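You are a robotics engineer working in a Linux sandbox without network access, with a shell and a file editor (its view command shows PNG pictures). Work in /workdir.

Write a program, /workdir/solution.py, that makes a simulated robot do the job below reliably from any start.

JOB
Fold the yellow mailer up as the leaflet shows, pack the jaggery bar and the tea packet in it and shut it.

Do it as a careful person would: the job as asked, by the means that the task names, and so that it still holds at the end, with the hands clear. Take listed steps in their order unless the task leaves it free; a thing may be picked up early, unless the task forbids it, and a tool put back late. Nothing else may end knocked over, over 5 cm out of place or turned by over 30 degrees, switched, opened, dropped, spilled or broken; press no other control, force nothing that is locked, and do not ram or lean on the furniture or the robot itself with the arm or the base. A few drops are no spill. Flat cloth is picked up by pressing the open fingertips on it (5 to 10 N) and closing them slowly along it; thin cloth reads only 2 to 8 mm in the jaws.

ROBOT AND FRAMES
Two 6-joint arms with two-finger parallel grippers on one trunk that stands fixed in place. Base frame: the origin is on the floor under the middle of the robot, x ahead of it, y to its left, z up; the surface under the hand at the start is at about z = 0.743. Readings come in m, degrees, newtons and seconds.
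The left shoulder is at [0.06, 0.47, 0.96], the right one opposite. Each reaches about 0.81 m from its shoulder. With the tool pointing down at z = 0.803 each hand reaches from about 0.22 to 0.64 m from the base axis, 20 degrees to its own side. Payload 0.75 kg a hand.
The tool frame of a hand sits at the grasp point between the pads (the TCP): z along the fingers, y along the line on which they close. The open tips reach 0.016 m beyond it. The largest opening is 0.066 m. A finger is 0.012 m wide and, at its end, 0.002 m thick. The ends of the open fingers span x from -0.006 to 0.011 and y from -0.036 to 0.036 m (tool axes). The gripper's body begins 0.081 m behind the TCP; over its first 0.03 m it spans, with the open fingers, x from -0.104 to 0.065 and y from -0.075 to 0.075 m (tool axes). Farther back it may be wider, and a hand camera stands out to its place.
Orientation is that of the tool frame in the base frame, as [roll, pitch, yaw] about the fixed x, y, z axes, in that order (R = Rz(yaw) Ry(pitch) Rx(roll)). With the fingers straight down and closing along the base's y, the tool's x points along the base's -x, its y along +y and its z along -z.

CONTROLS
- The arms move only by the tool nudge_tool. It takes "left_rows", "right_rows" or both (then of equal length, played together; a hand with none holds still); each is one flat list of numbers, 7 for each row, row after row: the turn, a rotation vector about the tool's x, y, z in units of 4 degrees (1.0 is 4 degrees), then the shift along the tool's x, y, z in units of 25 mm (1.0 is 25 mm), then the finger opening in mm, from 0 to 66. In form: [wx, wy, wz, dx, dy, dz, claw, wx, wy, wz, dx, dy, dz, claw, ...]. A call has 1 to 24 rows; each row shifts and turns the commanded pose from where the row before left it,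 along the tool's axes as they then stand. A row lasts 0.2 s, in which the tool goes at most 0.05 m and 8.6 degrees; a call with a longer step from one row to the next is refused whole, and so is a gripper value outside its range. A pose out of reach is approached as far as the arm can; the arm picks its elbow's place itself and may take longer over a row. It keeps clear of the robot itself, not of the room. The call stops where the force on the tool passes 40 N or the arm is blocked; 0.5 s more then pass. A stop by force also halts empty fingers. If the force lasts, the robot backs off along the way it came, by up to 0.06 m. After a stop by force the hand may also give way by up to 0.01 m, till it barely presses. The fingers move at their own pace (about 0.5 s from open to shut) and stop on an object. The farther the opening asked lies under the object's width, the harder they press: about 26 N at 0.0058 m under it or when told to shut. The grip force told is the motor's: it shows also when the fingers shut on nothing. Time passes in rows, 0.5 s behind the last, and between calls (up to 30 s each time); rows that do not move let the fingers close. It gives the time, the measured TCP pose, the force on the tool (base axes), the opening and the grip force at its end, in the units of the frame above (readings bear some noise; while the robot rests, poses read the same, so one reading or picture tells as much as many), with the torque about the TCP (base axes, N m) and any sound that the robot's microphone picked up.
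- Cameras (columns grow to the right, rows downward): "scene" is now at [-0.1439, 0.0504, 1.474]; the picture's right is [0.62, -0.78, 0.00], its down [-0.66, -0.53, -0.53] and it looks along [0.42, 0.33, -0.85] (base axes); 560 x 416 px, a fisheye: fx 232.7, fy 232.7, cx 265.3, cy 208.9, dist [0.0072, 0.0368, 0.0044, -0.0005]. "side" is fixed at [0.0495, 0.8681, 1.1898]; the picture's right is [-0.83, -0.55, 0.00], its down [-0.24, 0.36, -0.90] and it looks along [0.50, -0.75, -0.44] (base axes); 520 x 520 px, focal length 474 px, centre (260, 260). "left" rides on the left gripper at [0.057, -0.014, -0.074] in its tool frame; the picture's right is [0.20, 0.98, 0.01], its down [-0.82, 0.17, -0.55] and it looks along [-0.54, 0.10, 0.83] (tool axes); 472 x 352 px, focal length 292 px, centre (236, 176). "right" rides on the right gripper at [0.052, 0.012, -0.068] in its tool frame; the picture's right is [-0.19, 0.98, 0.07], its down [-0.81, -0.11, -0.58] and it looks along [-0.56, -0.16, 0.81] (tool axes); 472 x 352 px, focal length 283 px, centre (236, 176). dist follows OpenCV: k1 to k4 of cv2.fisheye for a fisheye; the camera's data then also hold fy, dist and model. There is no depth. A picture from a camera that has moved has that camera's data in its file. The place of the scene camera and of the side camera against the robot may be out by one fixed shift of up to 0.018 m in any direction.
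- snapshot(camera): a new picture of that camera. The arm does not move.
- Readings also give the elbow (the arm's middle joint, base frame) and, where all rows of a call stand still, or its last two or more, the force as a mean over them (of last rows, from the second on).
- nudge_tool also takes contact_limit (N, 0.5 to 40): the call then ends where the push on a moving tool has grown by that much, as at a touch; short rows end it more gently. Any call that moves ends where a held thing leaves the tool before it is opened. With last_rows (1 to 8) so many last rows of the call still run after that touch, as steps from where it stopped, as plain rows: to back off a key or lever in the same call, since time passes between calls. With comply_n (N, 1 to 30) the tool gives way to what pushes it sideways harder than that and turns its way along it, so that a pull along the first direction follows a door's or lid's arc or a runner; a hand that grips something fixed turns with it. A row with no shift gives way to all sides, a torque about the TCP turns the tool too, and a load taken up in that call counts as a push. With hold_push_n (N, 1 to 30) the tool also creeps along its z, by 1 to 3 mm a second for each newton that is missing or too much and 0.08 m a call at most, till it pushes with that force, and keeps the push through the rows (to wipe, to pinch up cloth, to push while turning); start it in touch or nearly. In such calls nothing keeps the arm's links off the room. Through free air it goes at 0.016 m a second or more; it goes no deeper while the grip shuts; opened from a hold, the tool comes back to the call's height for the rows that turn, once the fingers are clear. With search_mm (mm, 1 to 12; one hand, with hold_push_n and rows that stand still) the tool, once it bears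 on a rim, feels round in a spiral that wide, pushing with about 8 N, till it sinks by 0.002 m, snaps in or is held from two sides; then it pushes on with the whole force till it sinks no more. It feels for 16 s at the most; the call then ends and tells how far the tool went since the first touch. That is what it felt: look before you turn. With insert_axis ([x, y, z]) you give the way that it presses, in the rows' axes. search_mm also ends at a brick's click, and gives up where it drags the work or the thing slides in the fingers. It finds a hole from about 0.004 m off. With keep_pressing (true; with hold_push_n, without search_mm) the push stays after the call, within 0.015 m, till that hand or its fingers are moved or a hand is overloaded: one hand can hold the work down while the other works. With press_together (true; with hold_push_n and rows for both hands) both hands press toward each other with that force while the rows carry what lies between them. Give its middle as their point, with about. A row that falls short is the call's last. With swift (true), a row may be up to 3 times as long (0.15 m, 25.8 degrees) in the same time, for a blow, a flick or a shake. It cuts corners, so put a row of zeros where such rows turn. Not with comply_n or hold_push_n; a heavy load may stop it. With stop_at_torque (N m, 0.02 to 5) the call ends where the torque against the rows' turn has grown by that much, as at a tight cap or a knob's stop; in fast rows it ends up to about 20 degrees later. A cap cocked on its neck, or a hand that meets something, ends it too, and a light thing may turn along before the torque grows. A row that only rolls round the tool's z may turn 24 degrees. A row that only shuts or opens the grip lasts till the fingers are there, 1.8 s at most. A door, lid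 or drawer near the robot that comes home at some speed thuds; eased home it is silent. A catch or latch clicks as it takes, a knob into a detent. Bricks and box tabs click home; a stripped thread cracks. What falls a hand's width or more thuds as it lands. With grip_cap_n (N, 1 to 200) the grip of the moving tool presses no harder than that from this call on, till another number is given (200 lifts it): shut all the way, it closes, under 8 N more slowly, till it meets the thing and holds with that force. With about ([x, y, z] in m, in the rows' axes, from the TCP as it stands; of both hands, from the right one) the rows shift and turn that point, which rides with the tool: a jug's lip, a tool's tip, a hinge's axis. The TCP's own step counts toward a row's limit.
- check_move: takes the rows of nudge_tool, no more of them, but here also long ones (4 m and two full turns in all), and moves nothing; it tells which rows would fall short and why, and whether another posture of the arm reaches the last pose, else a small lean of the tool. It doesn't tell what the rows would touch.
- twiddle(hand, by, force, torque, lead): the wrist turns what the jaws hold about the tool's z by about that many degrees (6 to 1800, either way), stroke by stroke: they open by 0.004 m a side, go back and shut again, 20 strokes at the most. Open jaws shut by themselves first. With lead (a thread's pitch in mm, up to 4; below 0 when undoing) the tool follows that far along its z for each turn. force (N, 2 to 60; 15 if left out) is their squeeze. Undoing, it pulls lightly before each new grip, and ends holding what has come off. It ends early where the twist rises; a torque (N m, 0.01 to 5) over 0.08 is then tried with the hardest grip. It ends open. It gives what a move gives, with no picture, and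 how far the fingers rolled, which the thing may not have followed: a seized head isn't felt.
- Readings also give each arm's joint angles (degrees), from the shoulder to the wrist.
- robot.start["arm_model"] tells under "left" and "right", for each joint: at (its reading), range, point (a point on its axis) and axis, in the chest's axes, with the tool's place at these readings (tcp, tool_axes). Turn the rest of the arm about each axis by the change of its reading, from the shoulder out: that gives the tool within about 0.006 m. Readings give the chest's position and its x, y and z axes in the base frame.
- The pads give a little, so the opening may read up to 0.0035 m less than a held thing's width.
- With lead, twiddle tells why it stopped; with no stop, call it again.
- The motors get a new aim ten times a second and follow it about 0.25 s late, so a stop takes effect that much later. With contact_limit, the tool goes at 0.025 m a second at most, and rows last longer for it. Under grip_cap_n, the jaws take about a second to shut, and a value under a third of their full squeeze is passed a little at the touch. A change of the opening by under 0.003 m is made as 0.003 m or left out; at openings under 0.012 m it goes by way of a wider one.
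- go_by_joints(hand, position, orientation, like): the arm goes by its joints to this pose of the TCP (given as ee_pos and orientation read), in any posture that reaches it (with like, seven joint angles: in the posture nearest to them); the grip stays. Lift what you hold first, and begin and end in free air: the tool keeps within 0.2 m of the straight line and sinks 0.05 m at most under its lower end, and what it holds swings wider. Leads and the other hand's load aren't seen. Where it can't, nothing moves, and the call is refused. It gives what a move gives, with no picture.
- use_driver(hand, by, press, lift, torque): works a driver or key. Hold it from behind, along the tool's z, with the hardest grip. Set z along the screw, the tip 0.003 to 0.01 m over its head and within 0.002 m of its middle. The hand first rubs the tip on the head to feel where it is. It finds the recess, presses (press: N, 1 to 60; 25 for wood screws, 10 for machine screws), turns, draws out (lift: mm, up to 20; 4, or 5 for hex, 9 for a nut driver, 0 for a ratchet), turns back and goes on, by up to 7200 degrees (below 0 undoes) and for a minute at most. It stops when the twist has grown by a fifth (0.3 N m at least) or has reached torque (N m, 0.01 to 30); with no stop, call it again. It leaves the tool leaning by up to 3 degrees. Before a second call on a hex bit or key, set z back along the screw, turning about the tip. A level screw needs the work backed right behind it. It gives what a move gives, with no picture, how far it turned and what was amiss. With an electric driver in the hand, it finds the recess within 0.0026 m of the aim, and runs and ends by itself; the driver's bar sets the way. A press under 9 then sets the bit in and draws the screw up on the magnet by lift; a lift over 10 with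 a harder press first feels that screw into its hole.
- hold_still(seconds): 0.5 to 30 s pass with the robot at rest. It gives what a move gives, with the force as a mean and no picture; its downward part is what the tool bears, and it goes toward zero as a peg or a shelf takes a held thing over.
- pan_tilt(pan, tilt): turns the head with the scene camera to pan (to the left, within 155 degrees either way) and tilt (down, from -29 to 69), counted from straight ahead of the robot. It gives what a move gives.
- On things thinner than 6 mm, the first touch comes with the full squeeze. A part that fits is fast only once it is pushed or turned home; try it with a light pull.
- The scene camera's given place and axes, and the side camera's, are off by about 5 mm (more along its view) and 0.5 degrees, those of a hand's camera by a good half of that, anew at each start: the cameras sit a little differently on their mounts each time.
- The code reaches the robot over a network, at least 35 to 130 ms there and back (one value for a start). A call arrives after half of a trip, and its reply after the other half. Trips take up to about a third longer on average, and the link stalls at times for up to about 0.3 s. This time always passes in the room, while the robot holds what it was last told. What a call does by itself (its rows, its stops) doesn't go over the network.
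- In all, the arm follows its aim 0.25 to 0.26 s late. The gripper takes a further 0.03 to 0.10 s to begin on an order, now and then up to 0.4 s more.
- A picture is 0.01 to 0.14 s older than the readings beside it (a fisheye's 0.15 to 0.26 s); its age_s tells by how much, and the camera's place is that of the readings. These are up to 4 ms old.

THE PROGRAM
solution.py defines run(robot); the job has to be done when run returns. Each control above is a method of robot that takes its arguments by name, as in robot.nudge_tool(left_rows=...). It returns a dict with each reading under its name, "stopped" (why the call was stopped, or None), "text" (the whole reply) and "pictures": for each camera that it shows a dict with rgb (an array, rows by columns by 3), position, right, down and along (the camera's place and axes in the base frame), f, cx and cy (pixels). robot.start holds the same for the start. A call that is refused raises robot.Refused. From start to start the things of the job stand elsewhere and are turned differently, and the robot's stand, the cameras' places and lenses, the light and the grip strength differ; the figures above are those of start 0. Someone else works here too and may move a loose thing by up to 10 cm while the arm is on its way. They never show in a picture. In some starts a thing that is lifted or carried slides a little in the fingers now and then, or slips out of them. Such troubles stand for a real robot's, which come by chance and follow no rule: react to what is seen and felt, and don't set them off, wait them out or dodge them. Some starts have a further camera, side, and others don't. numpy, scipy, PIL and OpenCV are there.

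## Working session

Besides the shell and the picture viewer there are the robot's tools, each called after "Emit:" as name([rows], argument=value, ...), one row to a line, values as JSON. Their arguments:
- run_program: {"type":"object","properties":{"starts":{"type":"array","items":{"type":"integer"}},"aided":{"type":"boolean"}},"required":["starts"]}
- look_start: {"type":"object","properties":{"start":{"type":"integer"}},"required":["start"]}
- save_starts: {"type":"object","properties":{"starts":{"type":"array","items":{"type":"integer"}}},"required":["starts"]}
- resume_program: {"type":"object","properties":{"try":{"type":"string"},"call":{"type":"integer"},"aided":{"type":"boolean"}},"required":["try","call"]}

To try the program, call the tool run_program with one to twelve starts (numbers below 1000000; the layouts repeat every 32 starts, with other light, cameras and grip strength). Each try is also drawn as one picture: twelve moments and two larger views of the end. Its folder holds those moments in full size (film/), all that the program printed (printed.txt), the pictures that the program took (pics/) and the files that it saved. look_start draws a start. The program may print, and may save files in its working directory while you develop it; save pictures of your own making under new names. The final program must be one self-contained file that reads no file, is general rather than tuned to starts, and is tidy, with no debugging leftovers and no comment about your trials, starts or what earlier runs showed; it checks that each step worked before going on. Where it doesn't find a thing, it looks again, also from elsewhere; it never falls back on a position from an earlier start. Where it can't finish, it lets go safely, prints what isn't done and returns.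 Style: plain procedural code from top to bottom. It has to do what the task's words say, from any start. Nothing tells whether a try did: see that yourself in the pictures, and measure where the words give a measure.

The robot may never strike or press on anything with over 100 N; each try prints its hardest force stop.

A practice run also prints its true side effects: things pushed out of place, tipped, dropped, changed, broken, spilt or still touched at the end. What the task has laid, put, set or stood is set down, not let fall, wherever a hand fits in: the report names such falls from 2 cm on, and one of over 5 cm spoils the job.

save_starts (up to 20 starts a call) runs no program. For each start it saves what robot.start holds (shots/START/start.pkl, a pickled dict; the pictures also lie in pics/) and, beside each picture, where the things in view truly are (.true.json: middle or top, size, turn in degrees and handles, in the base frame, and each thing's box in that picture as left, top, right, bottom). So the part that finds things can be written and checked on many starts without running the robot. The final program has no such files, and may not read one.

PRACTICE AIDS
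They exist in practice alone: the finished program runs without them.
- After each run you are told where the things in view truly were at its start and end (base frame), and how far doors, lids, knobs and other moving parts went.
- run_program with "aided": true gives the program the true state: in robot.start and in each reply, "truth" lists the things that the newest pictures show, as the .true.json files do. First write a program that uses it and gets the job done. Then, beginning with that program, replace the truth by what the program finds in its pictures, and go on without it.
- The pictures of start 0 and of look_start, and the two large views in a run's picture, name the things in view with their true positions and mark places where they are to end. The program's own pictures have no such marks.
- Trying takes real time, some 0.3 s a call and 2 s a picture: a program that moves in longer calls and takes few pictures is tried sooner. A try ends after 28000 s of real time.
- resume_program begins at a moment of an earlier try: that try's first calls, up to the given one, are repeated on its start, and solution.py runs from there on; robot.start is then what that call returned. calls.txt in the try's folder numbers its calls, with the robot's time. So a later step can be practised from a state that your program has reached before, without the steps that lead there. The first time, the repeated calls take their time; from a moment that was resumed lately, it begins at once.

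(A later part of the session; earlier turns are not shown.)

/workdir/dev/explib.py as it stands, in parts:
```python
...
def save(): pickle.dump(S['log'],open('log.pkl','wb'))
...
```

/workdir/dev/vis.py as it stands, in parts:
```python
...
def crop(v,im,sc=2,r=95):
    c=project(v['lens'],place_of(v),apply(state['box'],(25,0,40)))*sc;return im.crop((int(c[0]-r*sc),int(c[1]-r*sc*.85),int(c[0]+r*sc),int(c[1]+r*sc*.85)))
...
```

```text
truly, at the start (base frame, m): yellow mailer middle [0.312, 0.184, 0.748], turned -99.0 degrees; jaggery bar middle [0.378, -0.187, 0.76], turned -34.0 degrees; yellow mailer inside top [0.316, 0.184, 0.75], turned -99.0 degrees; tea packet middle [0.355, -0.254, 0.761], turned -28.0 degrees; yellow mailer back wall middle [0.403, 0.17, 0.748], turned to -0.0 degrees (shut 90.0, open 0.0); yellow mailer right outer wall middle [0.292, 0.06, 0.748], turned to -0.0 degrees (shut 90.0, open 0.0); yellow mailer front wall middle [0.222, 0.199, 0.748], turned to 0.0 degrees (shut 90.0, open 0.0); yellow mailer right back ear middle [0.383, 0.055, 0.748], turned to 0.0 degrees (shut 90.0, open 0.0); yellow mailer right wall top middle [0.286, 0.025, 0.748], turned to 0.0 degrees (shut 90.0, open 0.0); yellow mailer right front ear middle [0.205, 0.084, 0.748], turned to -0.0 degrees (shut 90.0, open 0.0); yellow mailer left outer wall middle [0.333, 0.309, 0.748], turned to -0.0 degrees (shut 90.0, open 0.0); yellow mailer left back ear middle [0.42, 0.285, 0.748], turned to 0.0 degrees (shut 90.0, open 0.0); yellow mailer right inner wall middle [0.281, -0.01, 0.748], turned to 0.0 degrees (shut 90.0, open 0.0); yellow mailer lid middle [0.491, 0.155, 0.748], turned to -0.0 degrees (shut 90.0, open 0.0); yellow mailer left front ear middle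 [0.242, 0.314, 0.748], turned to -0.0 degrees (shut 90.0, open 0.0); yellow mailer right lid wing middle [0.475, 0.05, 0.748], turned to 0.0 degrees (shut 90.0, open 0.0)
truly, at the end (base frame, m): yellow mailer middle [0.365, 0.053, 0.748], turned 1.0 degrees; jaggery bar middle [0.365, 0.067, 0.759], turned 1.0 degrees; yellow mailer inside top [0.365, 0.057, 0.75], turned 1.0 degrees; tea packet middle [0.367, 0.071, 0.779], turned 1.0 degrees; parcel tray middle [0.367, -0.233, 0.752], turned -28.0 degrees; napkin middle [0.568, -0.369, 0.77], its own corners [[0.569, -0.351, 0.747], [0.555, -0.469, 0.755], [0.591, -0.486, 0.747], [0.647, -0.255, 0.747]], 30% lying open; yellow mailer back wall middle [0.364, 0.111, 0.781], turned to 91.1 degrees (shut 90.0, open 0.0); yellow mailer left back ear middle [0.275, 0.083, 0.779], turned to 89.5 degrees (shut 90.0, open 0.0); yellow mailer right back ear middle [0.455, 0.086, 0.779], turned to 89.5 degrees (shut 90.0, open 0.0); yellow mailer lid middle [0.365, 0.053, 0.811], turned to 91.2 degrees (shut 90.0, open 0.0); yellow mailer left wall top middle [0.275, 0.051, 0.814], turned to 80.2 degrees (shut 90.0, open 0.0)
truly, parts that move: yellow mailer back wall turns from 90 (shut) to 0 (open) degrees: -0 at the start, -0 to 152.5 on the way, 91.1 at the end; yellow mailer right outer wall turns from 90 (shut) to 0 (open) degrees: -0 at the start, -0.1 to 90.4 on the way, 89.7 at the end; yellow mailer front wall turns from 90 (shut) to 0 (open) degrees: 0 at the start, 0 to 103.2 on the way, 89.3 at the end; yellow mailer right back ear turns from 90 (shut) to 0 (open) degrees: 0 at the start, -46.3 to 172 on the way, 89.5 at the end; yellow mailer right wall top turns from 90 (shut) to 0 (open) degrees: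 0 at the start, -0.4 to 98 on the way, 80.3 at the end; yellow mailer right front ear turns from 90 (shut) to 0 (open) degrees: -0 at the start, -0 to 172 on the way, 89.5 at the end; yellow mailer left outer wall turns from 90 (shut) to 0 (open) degrees: -0 at the start, -0 to 90.4 on the way, 89.7 at the end; yellow mailer left back ear turns from 90 (shut) to 0 (open) degrees: 0 at the start, -40.7 to 172 on the way, 89.5 at the end
The mailer is folded, packed and shut.

start 829043: the program ran to its end; ended at 1045 s after 563 calls; force stops 0; side effects: none; picture: runs/077_start829043/film.png
truly, at the start (base frame, m): yellow mailer middle [0.31, 0.192, 0.732], turned -58.0 degrees; jaggery bar middle [0.311, -0.166, 0.745], turned -61.0 degrees; yellow mailer inside top [0.313, 0.194, 0.733], turned -58.0 degrees; tea packet middle [0.39, -0.175, 0.744], turned -82.0 degrees; parcel tray middle [0.357, -0.174, 0.737], turned -100.0 degrees; yellow mailer right inner wall middle [0.414, 0.025, 0.732], turned to 0.0 degrees (shut 90.0, open 0.0); yellow mailer right front ear middle [0.295, 0.046, 0.732], turned to -0.0 degrees (shut 90.0, open 0.0); yellow mailer right wall top middle [0.396, 0.055, 0.732], turned to 0.0 degrees (shut 90.0, open 0.0); yellow mailer back wall middle [0.387, 0.241, 0.732], turned to -0.0 degrees (shut 90.0, open 0.0); yellow mailer right outer wall middle [0.377, 0.085, 0.732], turned to -0.0 degrees (shut 90.0, open 0.0); yellow mailer right back ear middle [0.448, 0.141, 0.732], turned to 0.0 degrees (shut 90.0, open 0.0); yellow mailer lid middle [0.463, 0.288, 0.732], turned to -0.0 degrees (shut 90.0, open 0.0); yellow mailer front wall middle [0.232, 0.144, 0.732], turned to 0.0 degrees (shut 90.0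, open 0.0); yellow mailer right lid wing middle [0.52, 0.199, 0.732], turned to 0.0 degrees (shut 90.0, open 0.0); yellow mailer left back ear middle [0.324, 0.338, 0.732], turned to 0.0 degrees (shut 90.0, open 0.0); yellow mailer left outer wall middle [0.243, 0.299, 0.732], turned to -0.0 degrees (shut 90.0, open 0.0)
truly, at the end (base frame, m): yellow mailer middle [0.357, 0.054, 0.732], turned 0.0 degrees; jaggery bar middle [0.357, 0.071, 0.744], turned 1.0 degrees; yellow mailer inside top [0.357, 0.058, 0.733], turned 0.0 degrees; tea packet middle [0.359, 0.072, 0.764], turned 1.0 degrees; napkin middle [0.562, -0.315, 0.753], its own corners [[0.561, -0.296, 0.731], [0.558, -0.415, 0.739], [0.596, -0.428, 0.731], [0.63, -0.193, 0.731]], 30% lying open; parcel tray middle [0.357, -0.174, 0.737], turned -100.0 degrees; yellow mailer back wall middle [0.357, 0.113, 0.764], turned to 91.1 degrees (shut 90.0, open 0.0); yellow mailer left back ear middle [0.267, 0.086, 0.762], turned to 89.5 degrees (shut 90.0, open 0.0); yellow mailer right back ear middle [0.447, 0.087, 0.762], turned to 89.5 degrees (shut 90.0, open 0.0); yellow mailer lid middle [0.357, 0.054, 0.794], turned to 91.2 degrees (shut 90.0, open 0.0); yellow mailer left wall top middle [0.267, 0.054, 0.797], turned to 79.6 degrees (shut 90.0, open 0.0)
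truly, parts that move: yellow mailer right inner wall turns from 90 (shut) to 0 (open) degrees: 0 at the start, 0 to 110.6 on the way, 99.1 at the end; yellow mailer right front ear turns from 90 (shut) to 0 (open) degrees: -0 at the start, -0 to 172 on the way, 89.5 at the end; yellow mailer right wall top turns from 90 (shut) to 0 (open) degrees: 0 at the start, -0.4 to 98 on the way, 80.2 at the end; yellow mailer back wall turns from 90 (shut) to 0 (open) degrees: -0 at the start, -0.1 to 151.5 on the way, 91.1 at the end; yellow mailer right outer wall turns from 90 (shut) to 0 (open) degrees: -0 at the start, -0 to 90.4 on the way, 89.7 at the end; yellow mailer right back ear turns from 90 (shut) to 0 (open) degrees: 0 at the start, -42.4 to 172 on the way, 89.5 at the end; yellow mailer lid turns from 90 (shut) to 0 (open) degrees: -0 at the start, -46.9 to 91.2 on the way, 91.2 at the end; yellow mailer front wall turns from 90 (shut) to 0 (open) degrees: 0 at the start, 0 to 102.3 on the way, 89.2 at the end
Trouble in raising the back wall: the mailer does not go where it is led
Trouble in folding the lid's flaps: a pose is out of the right arm's reach
The mailer is folded, packed and shut.

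start 401301: the program ran to its end; ended at 925 s after 466 calls; force stops 0; side effects: none; picture: runs/077_start401301/film.png
truly, at the start (base frame, m): yellow mailer middle [0.335, 0.229, 0.739], turned -90.0 degrees; jaggery bar middle [0.493, -0.194, 0.752], turned 59.0 degrees; yellow mailer inside top [0.339, 0.229, 0.741], turned -90.0 degrees; tea packet middle [0.403, -0.139, 0.752], turned 67.0 degrees; yellow mailer left back ear middle [0.424, 0.345, 0.739], turned to 0.0 degrees (shut 90.0, open 0.0); yellow mailer right inner wall middle [0.336, 0.031, 0.739], turned to 0.0 degrees (shut 90.0, open 0.0); yellow mailer left lid wing middle [0.516, 0.336, 0.739], turned to 0.0 degrees (shut 90.0, open 0.0); parcel tray middle [0.453, -0.17, 0.744], turned 59.0 degrees; yellow mailer back wall middle [0.427, 0.229, 0.739], turned to -0.0 degrees (shut 90.0, open 0.0); yellow mailer lid middle [0.516, 0.23, 0.739], turned to -0.0 degrees (shut 90.0, open 0.0); yellow mailer left outer wall middle [0.334, 0.355, 0.739], turned to -0.0 degrees (shut 90.0, open 0.0); yellow mailer right wall top middle [0.336, 0.067, 0.739], turned to 0.0 degrees (shut 90.0, open 0.0); yellow mailer left wall top middle [0.334, 0.39, 0.739], turned to 0.0 degrees (shut 90.0, open 0.0); yellow mailer left inner wall middle [0.334, 0.426, 0.739], turned to 0.0 degrees (shut 90.0, open 0.0); yellow mailer right outer wall middle [0.336, 0.103, 0.739], turned to -0.0 degrees (shut 90.0, open 0.0); yellow mailer tuck flap middle [0.603, 0.23, 0.739], turned to -0.0 degrees (shut 90.0, open 0.0)
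truly, at the end (base frame, m): yellow mailer middle [0.364, 0.045, 0.739], turned -1.0 degrees; jaggery bar middle [0.364, 0.062, 0.751], turned -180.0 degrees; yellow mailer inside top [0.364, 0.049, 0.741], turned -1.0 degrees; tea packet middle [0.364, 0.061, 0.772], turned -180.0 degrees; napkin middle [0.616, -0.354, 0.761], its own corners [[0.616, -0.335, 0.739], [0.609, -0.454, 0.746], [0.647, -0.468, 0.739], [0.687, -0.234, 0.739]], 30% lying open; parcel tray middle [0.453, -0.17, 0.744], turned 59.0 degrees; yellow mailer back wall middle [0.364, 0.103, 0.772], turned to 91.0 degrees (shut 90.0, open 0.0); yellow mailer left back ear middle [0.274, 0.078, 0.77], turned to 89.5 degrees (shut 90.0, open 0.0); yellow mailer right back ear middle [0.454, 0.076, 0.77], turned to 89.5 degrees (shut 90.0, open 0.0); yellow mailer lid middle [0.364, 0.045, 0.802], turned to 91.3 degrees (shut 90.0, open 0.0)
truly, parts that move: yellow mailer left back ear turns from 90 (shut) to 0 (open) degrees: 0 at the start, -41.6 to 172 on the way, 89.5 at the end; yellow mailer right inner wall turns from 90 (shut) to 0 (open) degrees: 0 at the start, 0 to 110.2 on the way, 99 at the end; yellow mailer left lid wing turns from 90 (shut) to 0 (open) degrees: 0 at the start, -5.2 to 172 on the way, 103.2 at the end; yellow mailer back wall turns from 90 (shut) to 0 (open) degrees: -0 at the start, -0 to 152.8 on the way, 91 at the end; yellow mailer lid turns from 90 (shut) to 0 (open) degrees: -0 at the start, -44 to 91.3 on the way, 91.3 at the end; yellow mailer left outer wall turns from 90 (shut) to 0 (open) degrees: -0 at the start, -0 to 90.4 on the way, 89.7 at the end; yellow mailer right wall top turns from 90 (shut) to 0 (open) degrees: 0 at the start, -0.6 to 98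 on the way, 80.3 at the end; yellow mailer left wall top turns from 90 (shut) to 0 (open) degrees: 0 at the start, 0 to 97.7 on the way, 79.7 at the end
The mailer is folded, packed and shut.

start 68923: the program ran to its end; ended at 933 s after 474 calls; force stops 0; side effects: none; picture: runs/077_start68923/film.png
truly, at the start (base frame, m): yellow mailer middle [0.336, 0.082, 0.736], turned -88.0 degrees; jaggery bar middle [0.556, -0.275, 0.748], turned -155.0 degrees; yellow mailer inside top [0.34, 0.082, 0.738], turned -88.0 degrees; tea packet middle [0.45, -0.282, 0.749], turned -86.0 degrees; yellow mailer right inner wall middle [0.344, -0.115, 0.736], turned to 0.0 degrees (shut 90.0, open 0.0); yellow mailer front wall middle [0.245, 0.079, 0.736], turned to 0.0 degrees (shut 90.0, open 0.0); parcel tray middle [0.507, -0.273, 0.741], turned -77.0 degrees; yellow mailer right wall top middle [0.342, -0.079, 0.736], turned to 0.0 degrees (shut 90.0, open 0.0); yellow mailer right front ear middle [0.251, -0.037, 0.736], turned to -0.0 degrees (shut 90.0, open 0.0); yellow mailer left front ear middle [0.242, 0.195, 0.736], turned to -0.0 degrees (shut 90.0, open 0.0); yellow mailer right outer wall middle [0.341, -0.044, 0.736], turned to -0.0 degrees (shut 90.0, open 0.0); yellow mailer left outer wall middle [0.331, 0.208, 0.736], turned to -0.0 degrees (shut 90.0, open 0.0); yellow mailer back wall middle [0.428, 0.086, 0.736], turned to -0.0 degrees (shut 90.0, open 0.0); yellow mailer left wall top middle [0.33, 0.244, 0.736], turned to 0.0 degrees (shut 90.0, open 0.0); yellow mailer right back ear middle [0.431, -0.03, 0.736], turned to 0.0 degrees (shut 90.0, open 0.0); yellow mailer left back ear middle [0.422, 0.202, 0.736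], turned to 0.0 degrees (shut 90.0, open 0.0)
truly, at the end (base frame, m): yellow mailer middle [0.358, 0.051, 0.736], turned 0.0 degrees; jaggery bar middle [0.357, 0.067, 0.747], turned 1.0 degrees; yellow mailer inside top [0.358, 0.055, 0.738], turned 0.0 degrees; tea packet middle [0.359, 0.068, 0.767], turned 0.0 degrees; napkin middle [0.606, -0.497, 0.758], its own corners [[0.607, -0.478, 0.736], [0.597, -0.597, 0.743], [0.634, -0.612, 0.736], [0.681, -0.379, 0.736]], 30% lying open; parcel tray middle [0.507, -0.273, 0.741], turned -77.0 degrees; yellow mailer back wall middle [0.357, 0.11, 0.769], turned to 91.1 degrees (shut 90.0, open 0.0); yellow mailer left back ear middle [0.267, 0.083, 0.767], turned to 89.5 degrees (shut 90.0, open 0.0); yellow mailer right back ear middle [0.448, 0.084, 0.767], turned to 89.5 degrees (shut 90.0, open 0.0); yellow mailer lid middle [0.358, 0.052, 0.799], turned to 91.2 degrees (shut 90.0, open 0.0)
truly, parts that move: yellow mailer right inner wall turns from 90 (shut) to 0 (open) degrees: 0 at the start, 0 to 110.2 on the way, 99.3 at the end; yellow mailer front wall turns from 90 (shut) to 0 (open) degrees: 0 at the start, 0 to 103.2 on the way, 89.3 at the end; yellow mailer right wall top turns from 90 (shut) to 0 (open) degrees: 0 at the start, -0.6 to 98.1 on the way, 80 at the end; yellow mailer right front ear turns from 90 (shut) to 0 (open) degrees: -0 at the start, -0 to 172 on the way, 89.5 at the end; yellow mailer left front ear turns from 90 (shut) to 0 (open) degrees: -0 at the start, -0 to 172 on the way, 89.5 at the end; yellow mailer right outer wall turns from 90 (shut) to 0 (open) degrees: -0 at the start, -0 to 90.4 on the way, 89.7 at the end; yellow mailer left outer wall turns from 90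 (shut) to 0 (open) degrees: -0 at the start, -0.3 to 90.4 on the way, 89.7 at the end; yellow mailer back wall turns from 90 (shut) to 0 (open) degrees: -0 at the start, -0 to 152.4 on the way, 91.1 at the end
Trouble in raising the front wall: the finger slid off the card's edge
The mailer is folded, packed and shut.

start 588637: the program ran to its end; ended at 935 s after 480 calls; force stops 0; side effects: none; picture: runs/077_start588637/film.png
truly, at the start (base frame, m): yellow mailer middle [0.282, -0.01, 0.733], turned -48.0 degrees; jaggery bar middle [0.456, -0.327, 0.745], turned 91.0 degrees; yellow mailer inside top [0.285, -0.007, 0.735], turned -48.0 degrees; tea packet middle [0.361, -0.328, 0.746], turned -45.0 degrees; yellow mailer front wall middle [0.215, -0.071, 0.733], turned to 0.0 degrees (shut 90.0, open 0.0); yellow mailer back wall middle [0.349, 0.052, 0.733], turned to -0.0 degrees (shut 90.0, open 0.0); yellow mailer right outer wall middle [0.367, -0.103, 0.733], turned to -0.0 degrees (shut 90.0, open 0.0); yellow mailer left outer wall middle [0.197, 0.083, 0.733], turned to -0.0 degrees (shut 90.0, open 0.0); yellow mailer right front ear middle [0.294, -0.156, 0.733], turned to -0.0 degrees (shut 90.0, open 0.0); yellow mailer right back ear middle [0.427, -0.035, 0.733], turned to 0.0 degrees (shut 90.0, open 0.0); yellow mailer left front ear middle [0.137, 0.015, 0.733], turned to -0.0 degrees (shut 90.0, open 0.0); yellow mailer right wall top middle [0.391, -0.129, 0.733], turned to 0.0 degrees (shut 90.0, open 0.0); yellow mailer left back ear middle [0.27, 0.137, 0.733], turned to 0.0 degrees (shut 90.0, open 0.0); yellow mailer left wall top middle [0.173, 0.11, 0.733], turned to -0.0 degrees (shut 90.0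, open 0.0); yellow mailer lid middle [0.416, 0.113, 0.733], turned to -0.0 degrees (shut 90.0, open 0.0); yellow mailer right inner wall middle [0.415, -0.155, 0.733], turned to 0.0 degrees (shut 90.0, open 0.0)
truly, at the end (base frame, m): yellow mailer middle [0.361, 0.056, 0.733], turned 0.0 degrees; jaggery bar middle [0.362, 0.073, 0.745], turned -179.0 degrees; yellow mailer inside top [0.361, 0.06, 0.735], turned 0.0 degrees; tea packet middle [0.364, 0.074, 0.765], turned 1.0 degrees; parcel tray middle [0.409, -0.327, 0.738], turned 91.0 degrees; napkin middle [0.555, -0.473, 0.755], its own corners [[0.554, -0.454, 0.732], [0.551, -0.573, 0.74], [0.589, -0.587, 0.732], [0.623, -0.351, 0.732]], 30% lying open; yellow mailer back wall middle [0.361, 0.114, 0.766], turned to 91.1 degrees (shut 90.0, open 0.0); yellow mailer left back ear middle [0.271, 0.088, 0.764], turned to 89.5 degrees (shut 90.0, open 0.0); yellow mailer right back ear middle [0.451, 0.087, 0.764], turned to 89.5 degrees (shut 90.0, open 0.0); yellow mailer lid middle [0.361, 0.056, 0.796], turned to 91.2 degrees (shut 90.0, open 0.0); yellow mailer left wall top middle [0.27, 0.056, 0.799], turned to 80.8 degrees (shut 90.0, open 0.0)
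truly, parts that move: yellow mailer front wall turns from 90 (shut) to 0 (open) degrees: 0 at the start, 0 to 103.1 on the way, 89.3 at the end; yellow mailer back wall turns from 90 (shut) to 0 (open) degrees: -0 at the start, -0 to 152.4 on the way, 91.1 at the end; yellow mailer right outer wall turns from 90 (shut) to 0 (open) degrees: -0 at the start, -0 to 90.4 on the way, 89.6 at the end; yellow mailer left outer wall turns from 90 (shut) to 0 (open) degrees: -0 at the start, -0.2 to 90.4 on the way, 89.6 at the end; yellow mailer right front ear turns from 90 (shut) to 0 (open) degrees: -0 at the start, -0 to 172 on the way, 89.5 at the end; yellow mailer right back ear turns from 90 (shut) to 0 (open) degrees: 0 at the start, -45.6 to 172 on the way, 89.5 at the end; yellow mailer left front ear turns from 90 (shut) to 0 (open) degrees: -0 at the start, -0 to 172 on the way, 89.5 at the end; yellow mailer right wall top turns from 90 (shut) to 0 (open) degrees: 0 at the start, -0.5 to 98 on the way, 80.8 at the end
The mailer is folded, packed and shut.

start 397087: the program ran to its end; ended at 905 s after 472 calls; force stops 0; side effects: none; picture: runs/077_start397087/film.png
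truly, at the start (base frame, m): yellow mailer middle [0.294, 0.151, 0.747], turned -104.0 degrees; jaggery bar middle [0.332, -0.16, 0.76], turned 62.0 degrees; yellow mailer inside top [0.298, 0.15, 0.749], turned -104.0 degrees; tea packet middle [0.373, -0.234, 0.76], turned -151.0 degrees; parcel tray middle [0.353, -0.197, 0.752], turned -151.0 degrees; yellow mailer back wall middle [0.383, 0.128, 0.747], turned to -0.0 degrees (shut 90.0, open 0.0); yellow mailer right inner wall middle [0.245, -0.04, 0.747], turned to 0.0 degrees (shut 90.0, open 0.0); yellow mailer front wall middle [0.206, 0.174, 0.747], turned to 0.0 degrees (shut 90.0, open 0.0); yellow mailer right lid wing middle [0.444, 0.002, 0.747], turned to 0.0 degrees (shut 90.0, open 0.0); yellow mailer left outer wall middle [0.326, 0.273, 0.747], turned to -0.0 degrees (shut 90.0, open 0.0); yellow mailer right back ear middle [0.353, 0.016, 0.747], turned to 0.0 degrees (shut 90.0, open 0.0); yellow mailer left back ear middle [0.411, 0.241, 0.747], turned to 0.0 degrees (shut 90.0, open 0.0); yellow mailer right wall top middle [0.254, -0.006, 0.747], turned to 0.0 degrees (shut 90.0, open 0.0); yellow mailer left front ear middle [0.236, 0.286, 0.747], turned to -0.0 degrees (shut 90.0, open 0.0); yellow mailer left wall top middle [0.335, 0.308, 0.747], turned to 0.0 degrees (shut 90.0, open 0.0); yellow mailer right outer wall middle [0.263, 0.029, 0.747], turned to -0.0 degrees (shut 90.0, open 0.0)
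truly, at the end (base frame, m): yellow mailer middle [0.358, 0.053, 0.747], turned 0.0 degrees; jaggery bar middle [0.358, 0.07, 0.759], turned -180.0 degrees; yellow mailer inside top [0.358, 0.057, 0.749], turned 0.0 degrees; tea packet middle [0.357, 0.07, 0.778], turned 1.0 degrees; napkin middle [0.489, -0.405, 0.769], its own corners [[0.491, -0.386, 0.746], [0.474, -0.504, 0.754], [0.51, -0.522, 0.746], [0.57, -0.292, 0.746]], 30% lying open; parcel tray middle [0.353, -0.197, 0.752], turned -151.0 degrees; yellow mailer back wall middle [0.358, 0.111, 0.78], turned to 91.2 degrees (shut 90.0, open 0.0); yellow mailer left back ear middle [0.268, 0.085, 0.778], turned to 89.5 degrees (shut 90.0, open 0.0); yellow mailer right back ear middle [0.448, 0.085, 0.778], turned to 89.5 degrees (shut 90.0, open 0.0); yellow mailer lid middle [0.358, 0.053, 0.81], turned to 91.1 degrees (shut 90.0, open 0.0); yellow mailer left wall top middle [0.268, 0.053, 0.813], turned to 79.9 degrees (shut 90.0, open 0.0)
truly, parts that move: yellow mailer back wall turns from 90 (shut) to 0 (open) degrees: -0 at the start, -0 to 152.4 on the way, 91.2 at the end; yellow mailer right inner wall turns from 90 (shut) to 0 (open) degrees: 0 at the start, 0 to 110.3 on the way, 98.2 at the end; yellow mailer front wall turns from 90 (shut) to 0 (open) degrees: 0 at the start, 0 to 100.8 on the way, 89.2 at the end; yellow mailer right lid wing turns from 90 (shut) to 0 (open) degrees: 0 at the start, 0 to 172 on the way, 98.7 at the end; yellow mailer left outer wall turns from 90 (shut) to 0 (open) degrees: -0 at the start, -0 to 90.4 on the way, 89.7 at the end; yellow mailer right back ear turns from 90 (shut) to 0 (open) degrees: 0 at the start, -45.7 to 172 on the way, 89.5 at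 the end; yellow mailer left back ear turns from 90 (shut) to 0 (open) degrees: 0 at the start, -41.3 to 172 on the way, 89.5 at the end; yellow mailer right wall top turns from 90 (shut) to 0 (open) degrees: 0 at the start, -0.1 to 98.1 on the way, 81.1 at the end
The mailer is folded, packed and shut.
```

```bash
cd /workdir; cmp solution.py bak/solution_077.py && echo same
for d in runs/077_*; do echo "== $d"; cat $d/printed.txt; done; ls runs/077_start983370 runs/077_start983370/film
grep -il 'thud\|left the tool\|leaves the tool\|slip' runs/077_*/calls.txt runs/077_*/*.txt | sort -u
grep -nE 'open\(|pickle|truth|np\.load|imread|imwrite|\.save\(' solution.py; grep -niE '#.*(start [0-9]|run [0-9]|trial|earlier run)' solution.py; grep -n '^import\|^from' solution.py
```

```text
same
== runs/077_start171220
The mailer is folded, packed and shut.
== runs/077_start193358
The mailer is folded, packed and shut.
== runs/077_start288702
Trouble in raising the front wall: the front wall did not come up
Trouble in raising the front wall: the finger slid off the card's edge
The mailer is folded, packed and shut.
== runs/077_start397087
The mailer is folded, packed and shut.
== runs/077_start401301
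The mailer is folded, packed and shut.
== runs/077_start46416
Trouble in raising the front wall: the finger slid off the card's edge
The mailer is folded, packed and shut.
== runs/077_start500196
The mailer is folded, packed and shut.
== runs/077_start588637
The mailer is folded, packed and shut.
== runs/077_start68923
Trouble in raising the front wall: the finger slid off the card's edge
The mailer is folded, packed and shut.
== runs/077_start734540
The mailer is folded, packed and shut.
== runs/077_start829043
Trouble in raising the back wall: the mailer does not go where it is led
Trouble in folding the lid's flaps: a pose is out of the right arm's reach
The mailer is folded, packed and shut.
== runs/077_start983370
The mailer is folded, packed and shut.
runs/077_start983370:
calls.txt
film
film.png
pics
printed.txt
solution.py

runs/077_start983370/film:
00_0s.png
01_139s.png
02_241s.png
03_330s.png
04_502s.png
05_612s.png
06_688s.png
07_784s.png
08_846s.png
09_882s.png
10_907s.png
11_959s.png
6:from itertools import product
8:import cv2
9:import numpy as np
10:from scipy.ndimage import map_coordinates
11:from scipy.optimize import least_squares
12:from scipy.spatial import cKDTree
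13:from scipy.spatial.transform import Rotation
```

View /workdir/runs/077_start983370/film.png

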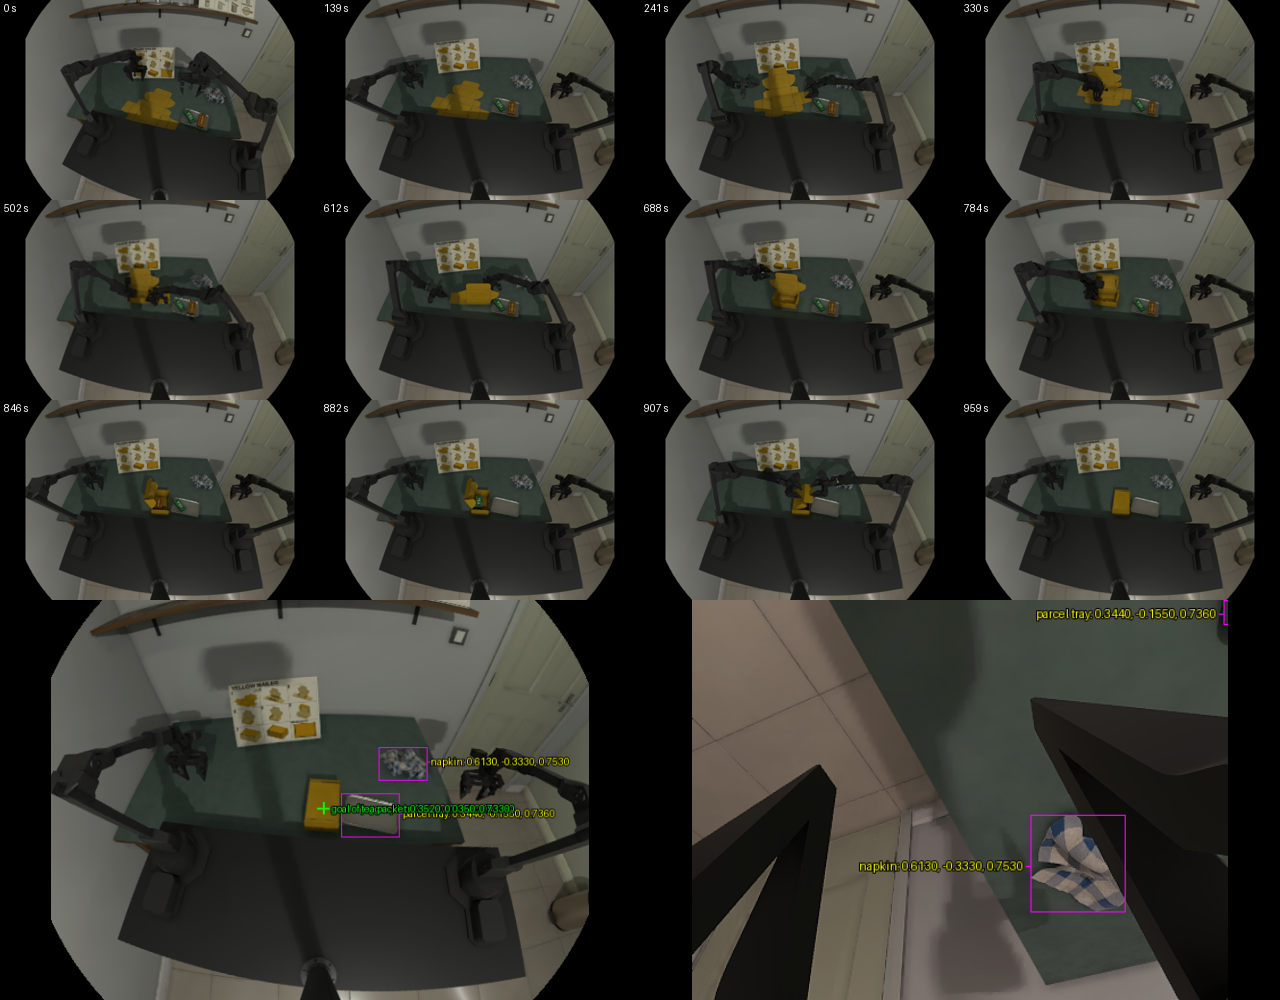

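```bash
cd /workdir; python3 - <<'E'
import glob
from PIL import Image, ImageDraw
ds=sorted(glob.glob('runs/077_start*'))
tiles=[]
for d in ds:
    f=sorted(glob.glob(d+'/film/*.png'))[-1]
    im=Image.open(f).convert('RGB'); w,h=im.size
    c=im.crop((int(w*.22),int(h*.15),int(w*.82),int(h*.68))).resize((440,292),Image.LANCZOS)
    ImageDraw.Draw(c).text((4,4),d.split('start')[1],fill=(255,255,0))
    tiles.append(c)
M=Image.new('RGB',(440*3,292*4))
for i,t in enumerate(tiles): M.paste(t,(440*(i%3),292*(i//3)))
M.save('pics/ends_077.png')
E
cmp solution.py runs/077_start983370/solution.py && echo identical; sed -n '/^def run/,$p' solution.py
```

```text
identical
def run(robot):
    begin(robot)
    while state["step"] < len(STEPS) and state["failures"] < 6:
        try:
            if state["step"] and state["failures"]:
                cut_short("not seen", look)
            STEPS[state["step"]][1]()
            state.update(step=state["step"] + 1, failures=0, clicked=False)
        except (Trouble, ValueError, cv2.error) as trouble:
            print("Trouble in %s: %s" % (STEPS[state["step"]][0], trouble))
            state["failures"] += 1
            free_hands()
    left_undone = [what for what, _ in STEPS[state["step"]:]]
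    print("Not done: " + ", ".join(left_undone) if left_undone else "The mailer is folded, packed and shut.")
```

View /workdir/pics/ends_077.png

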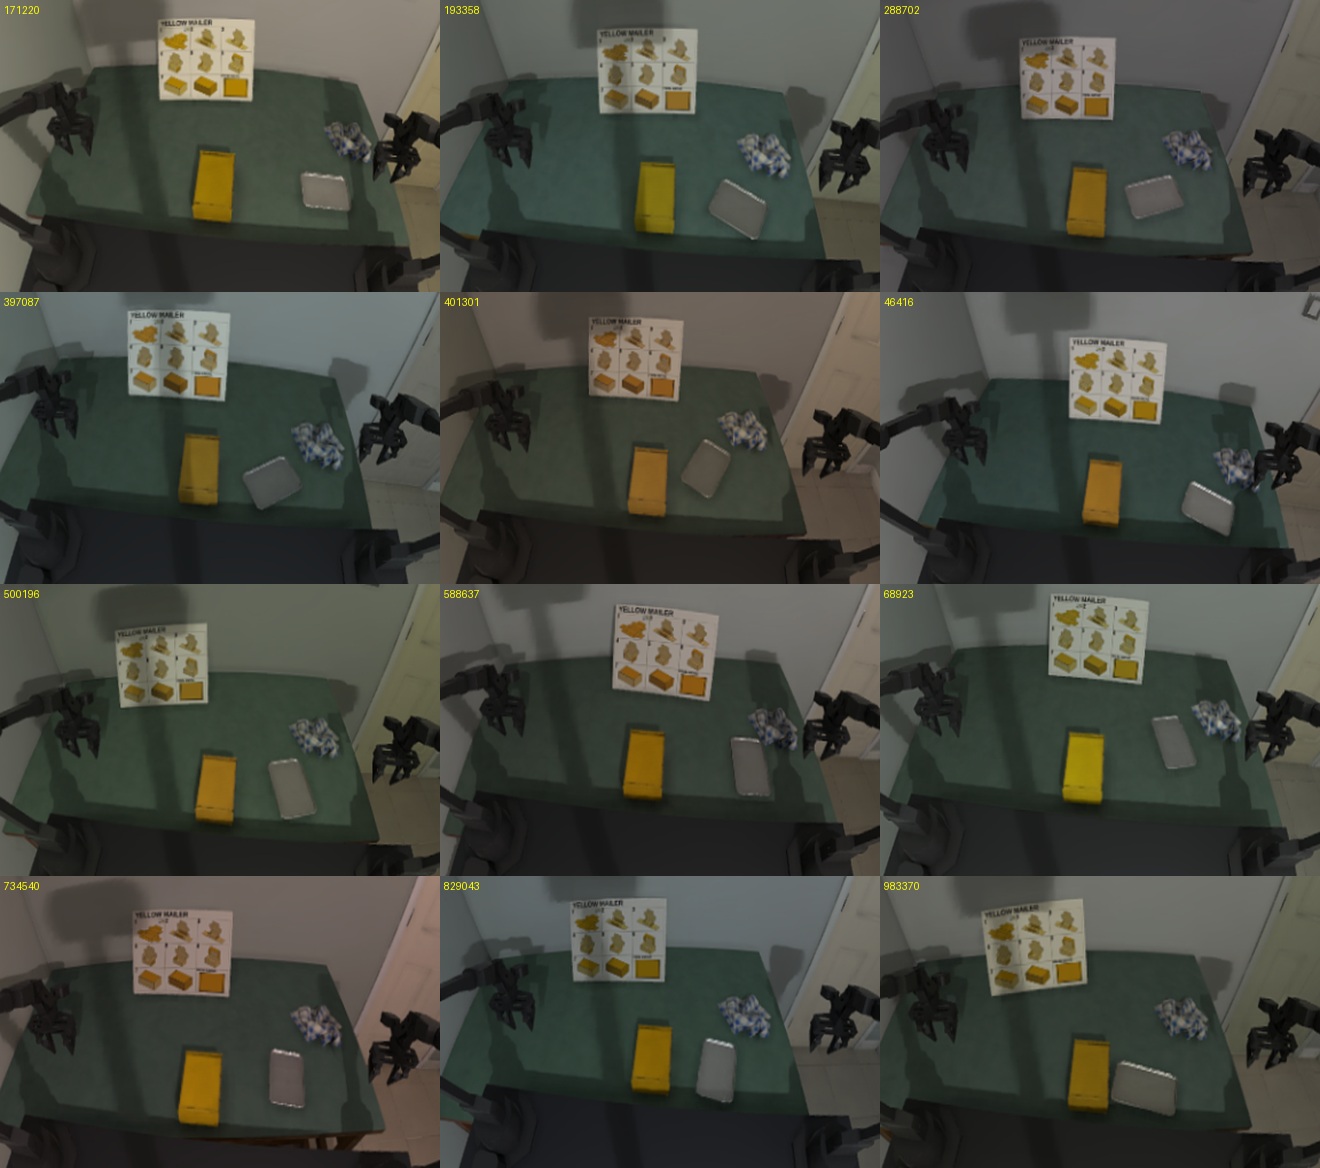

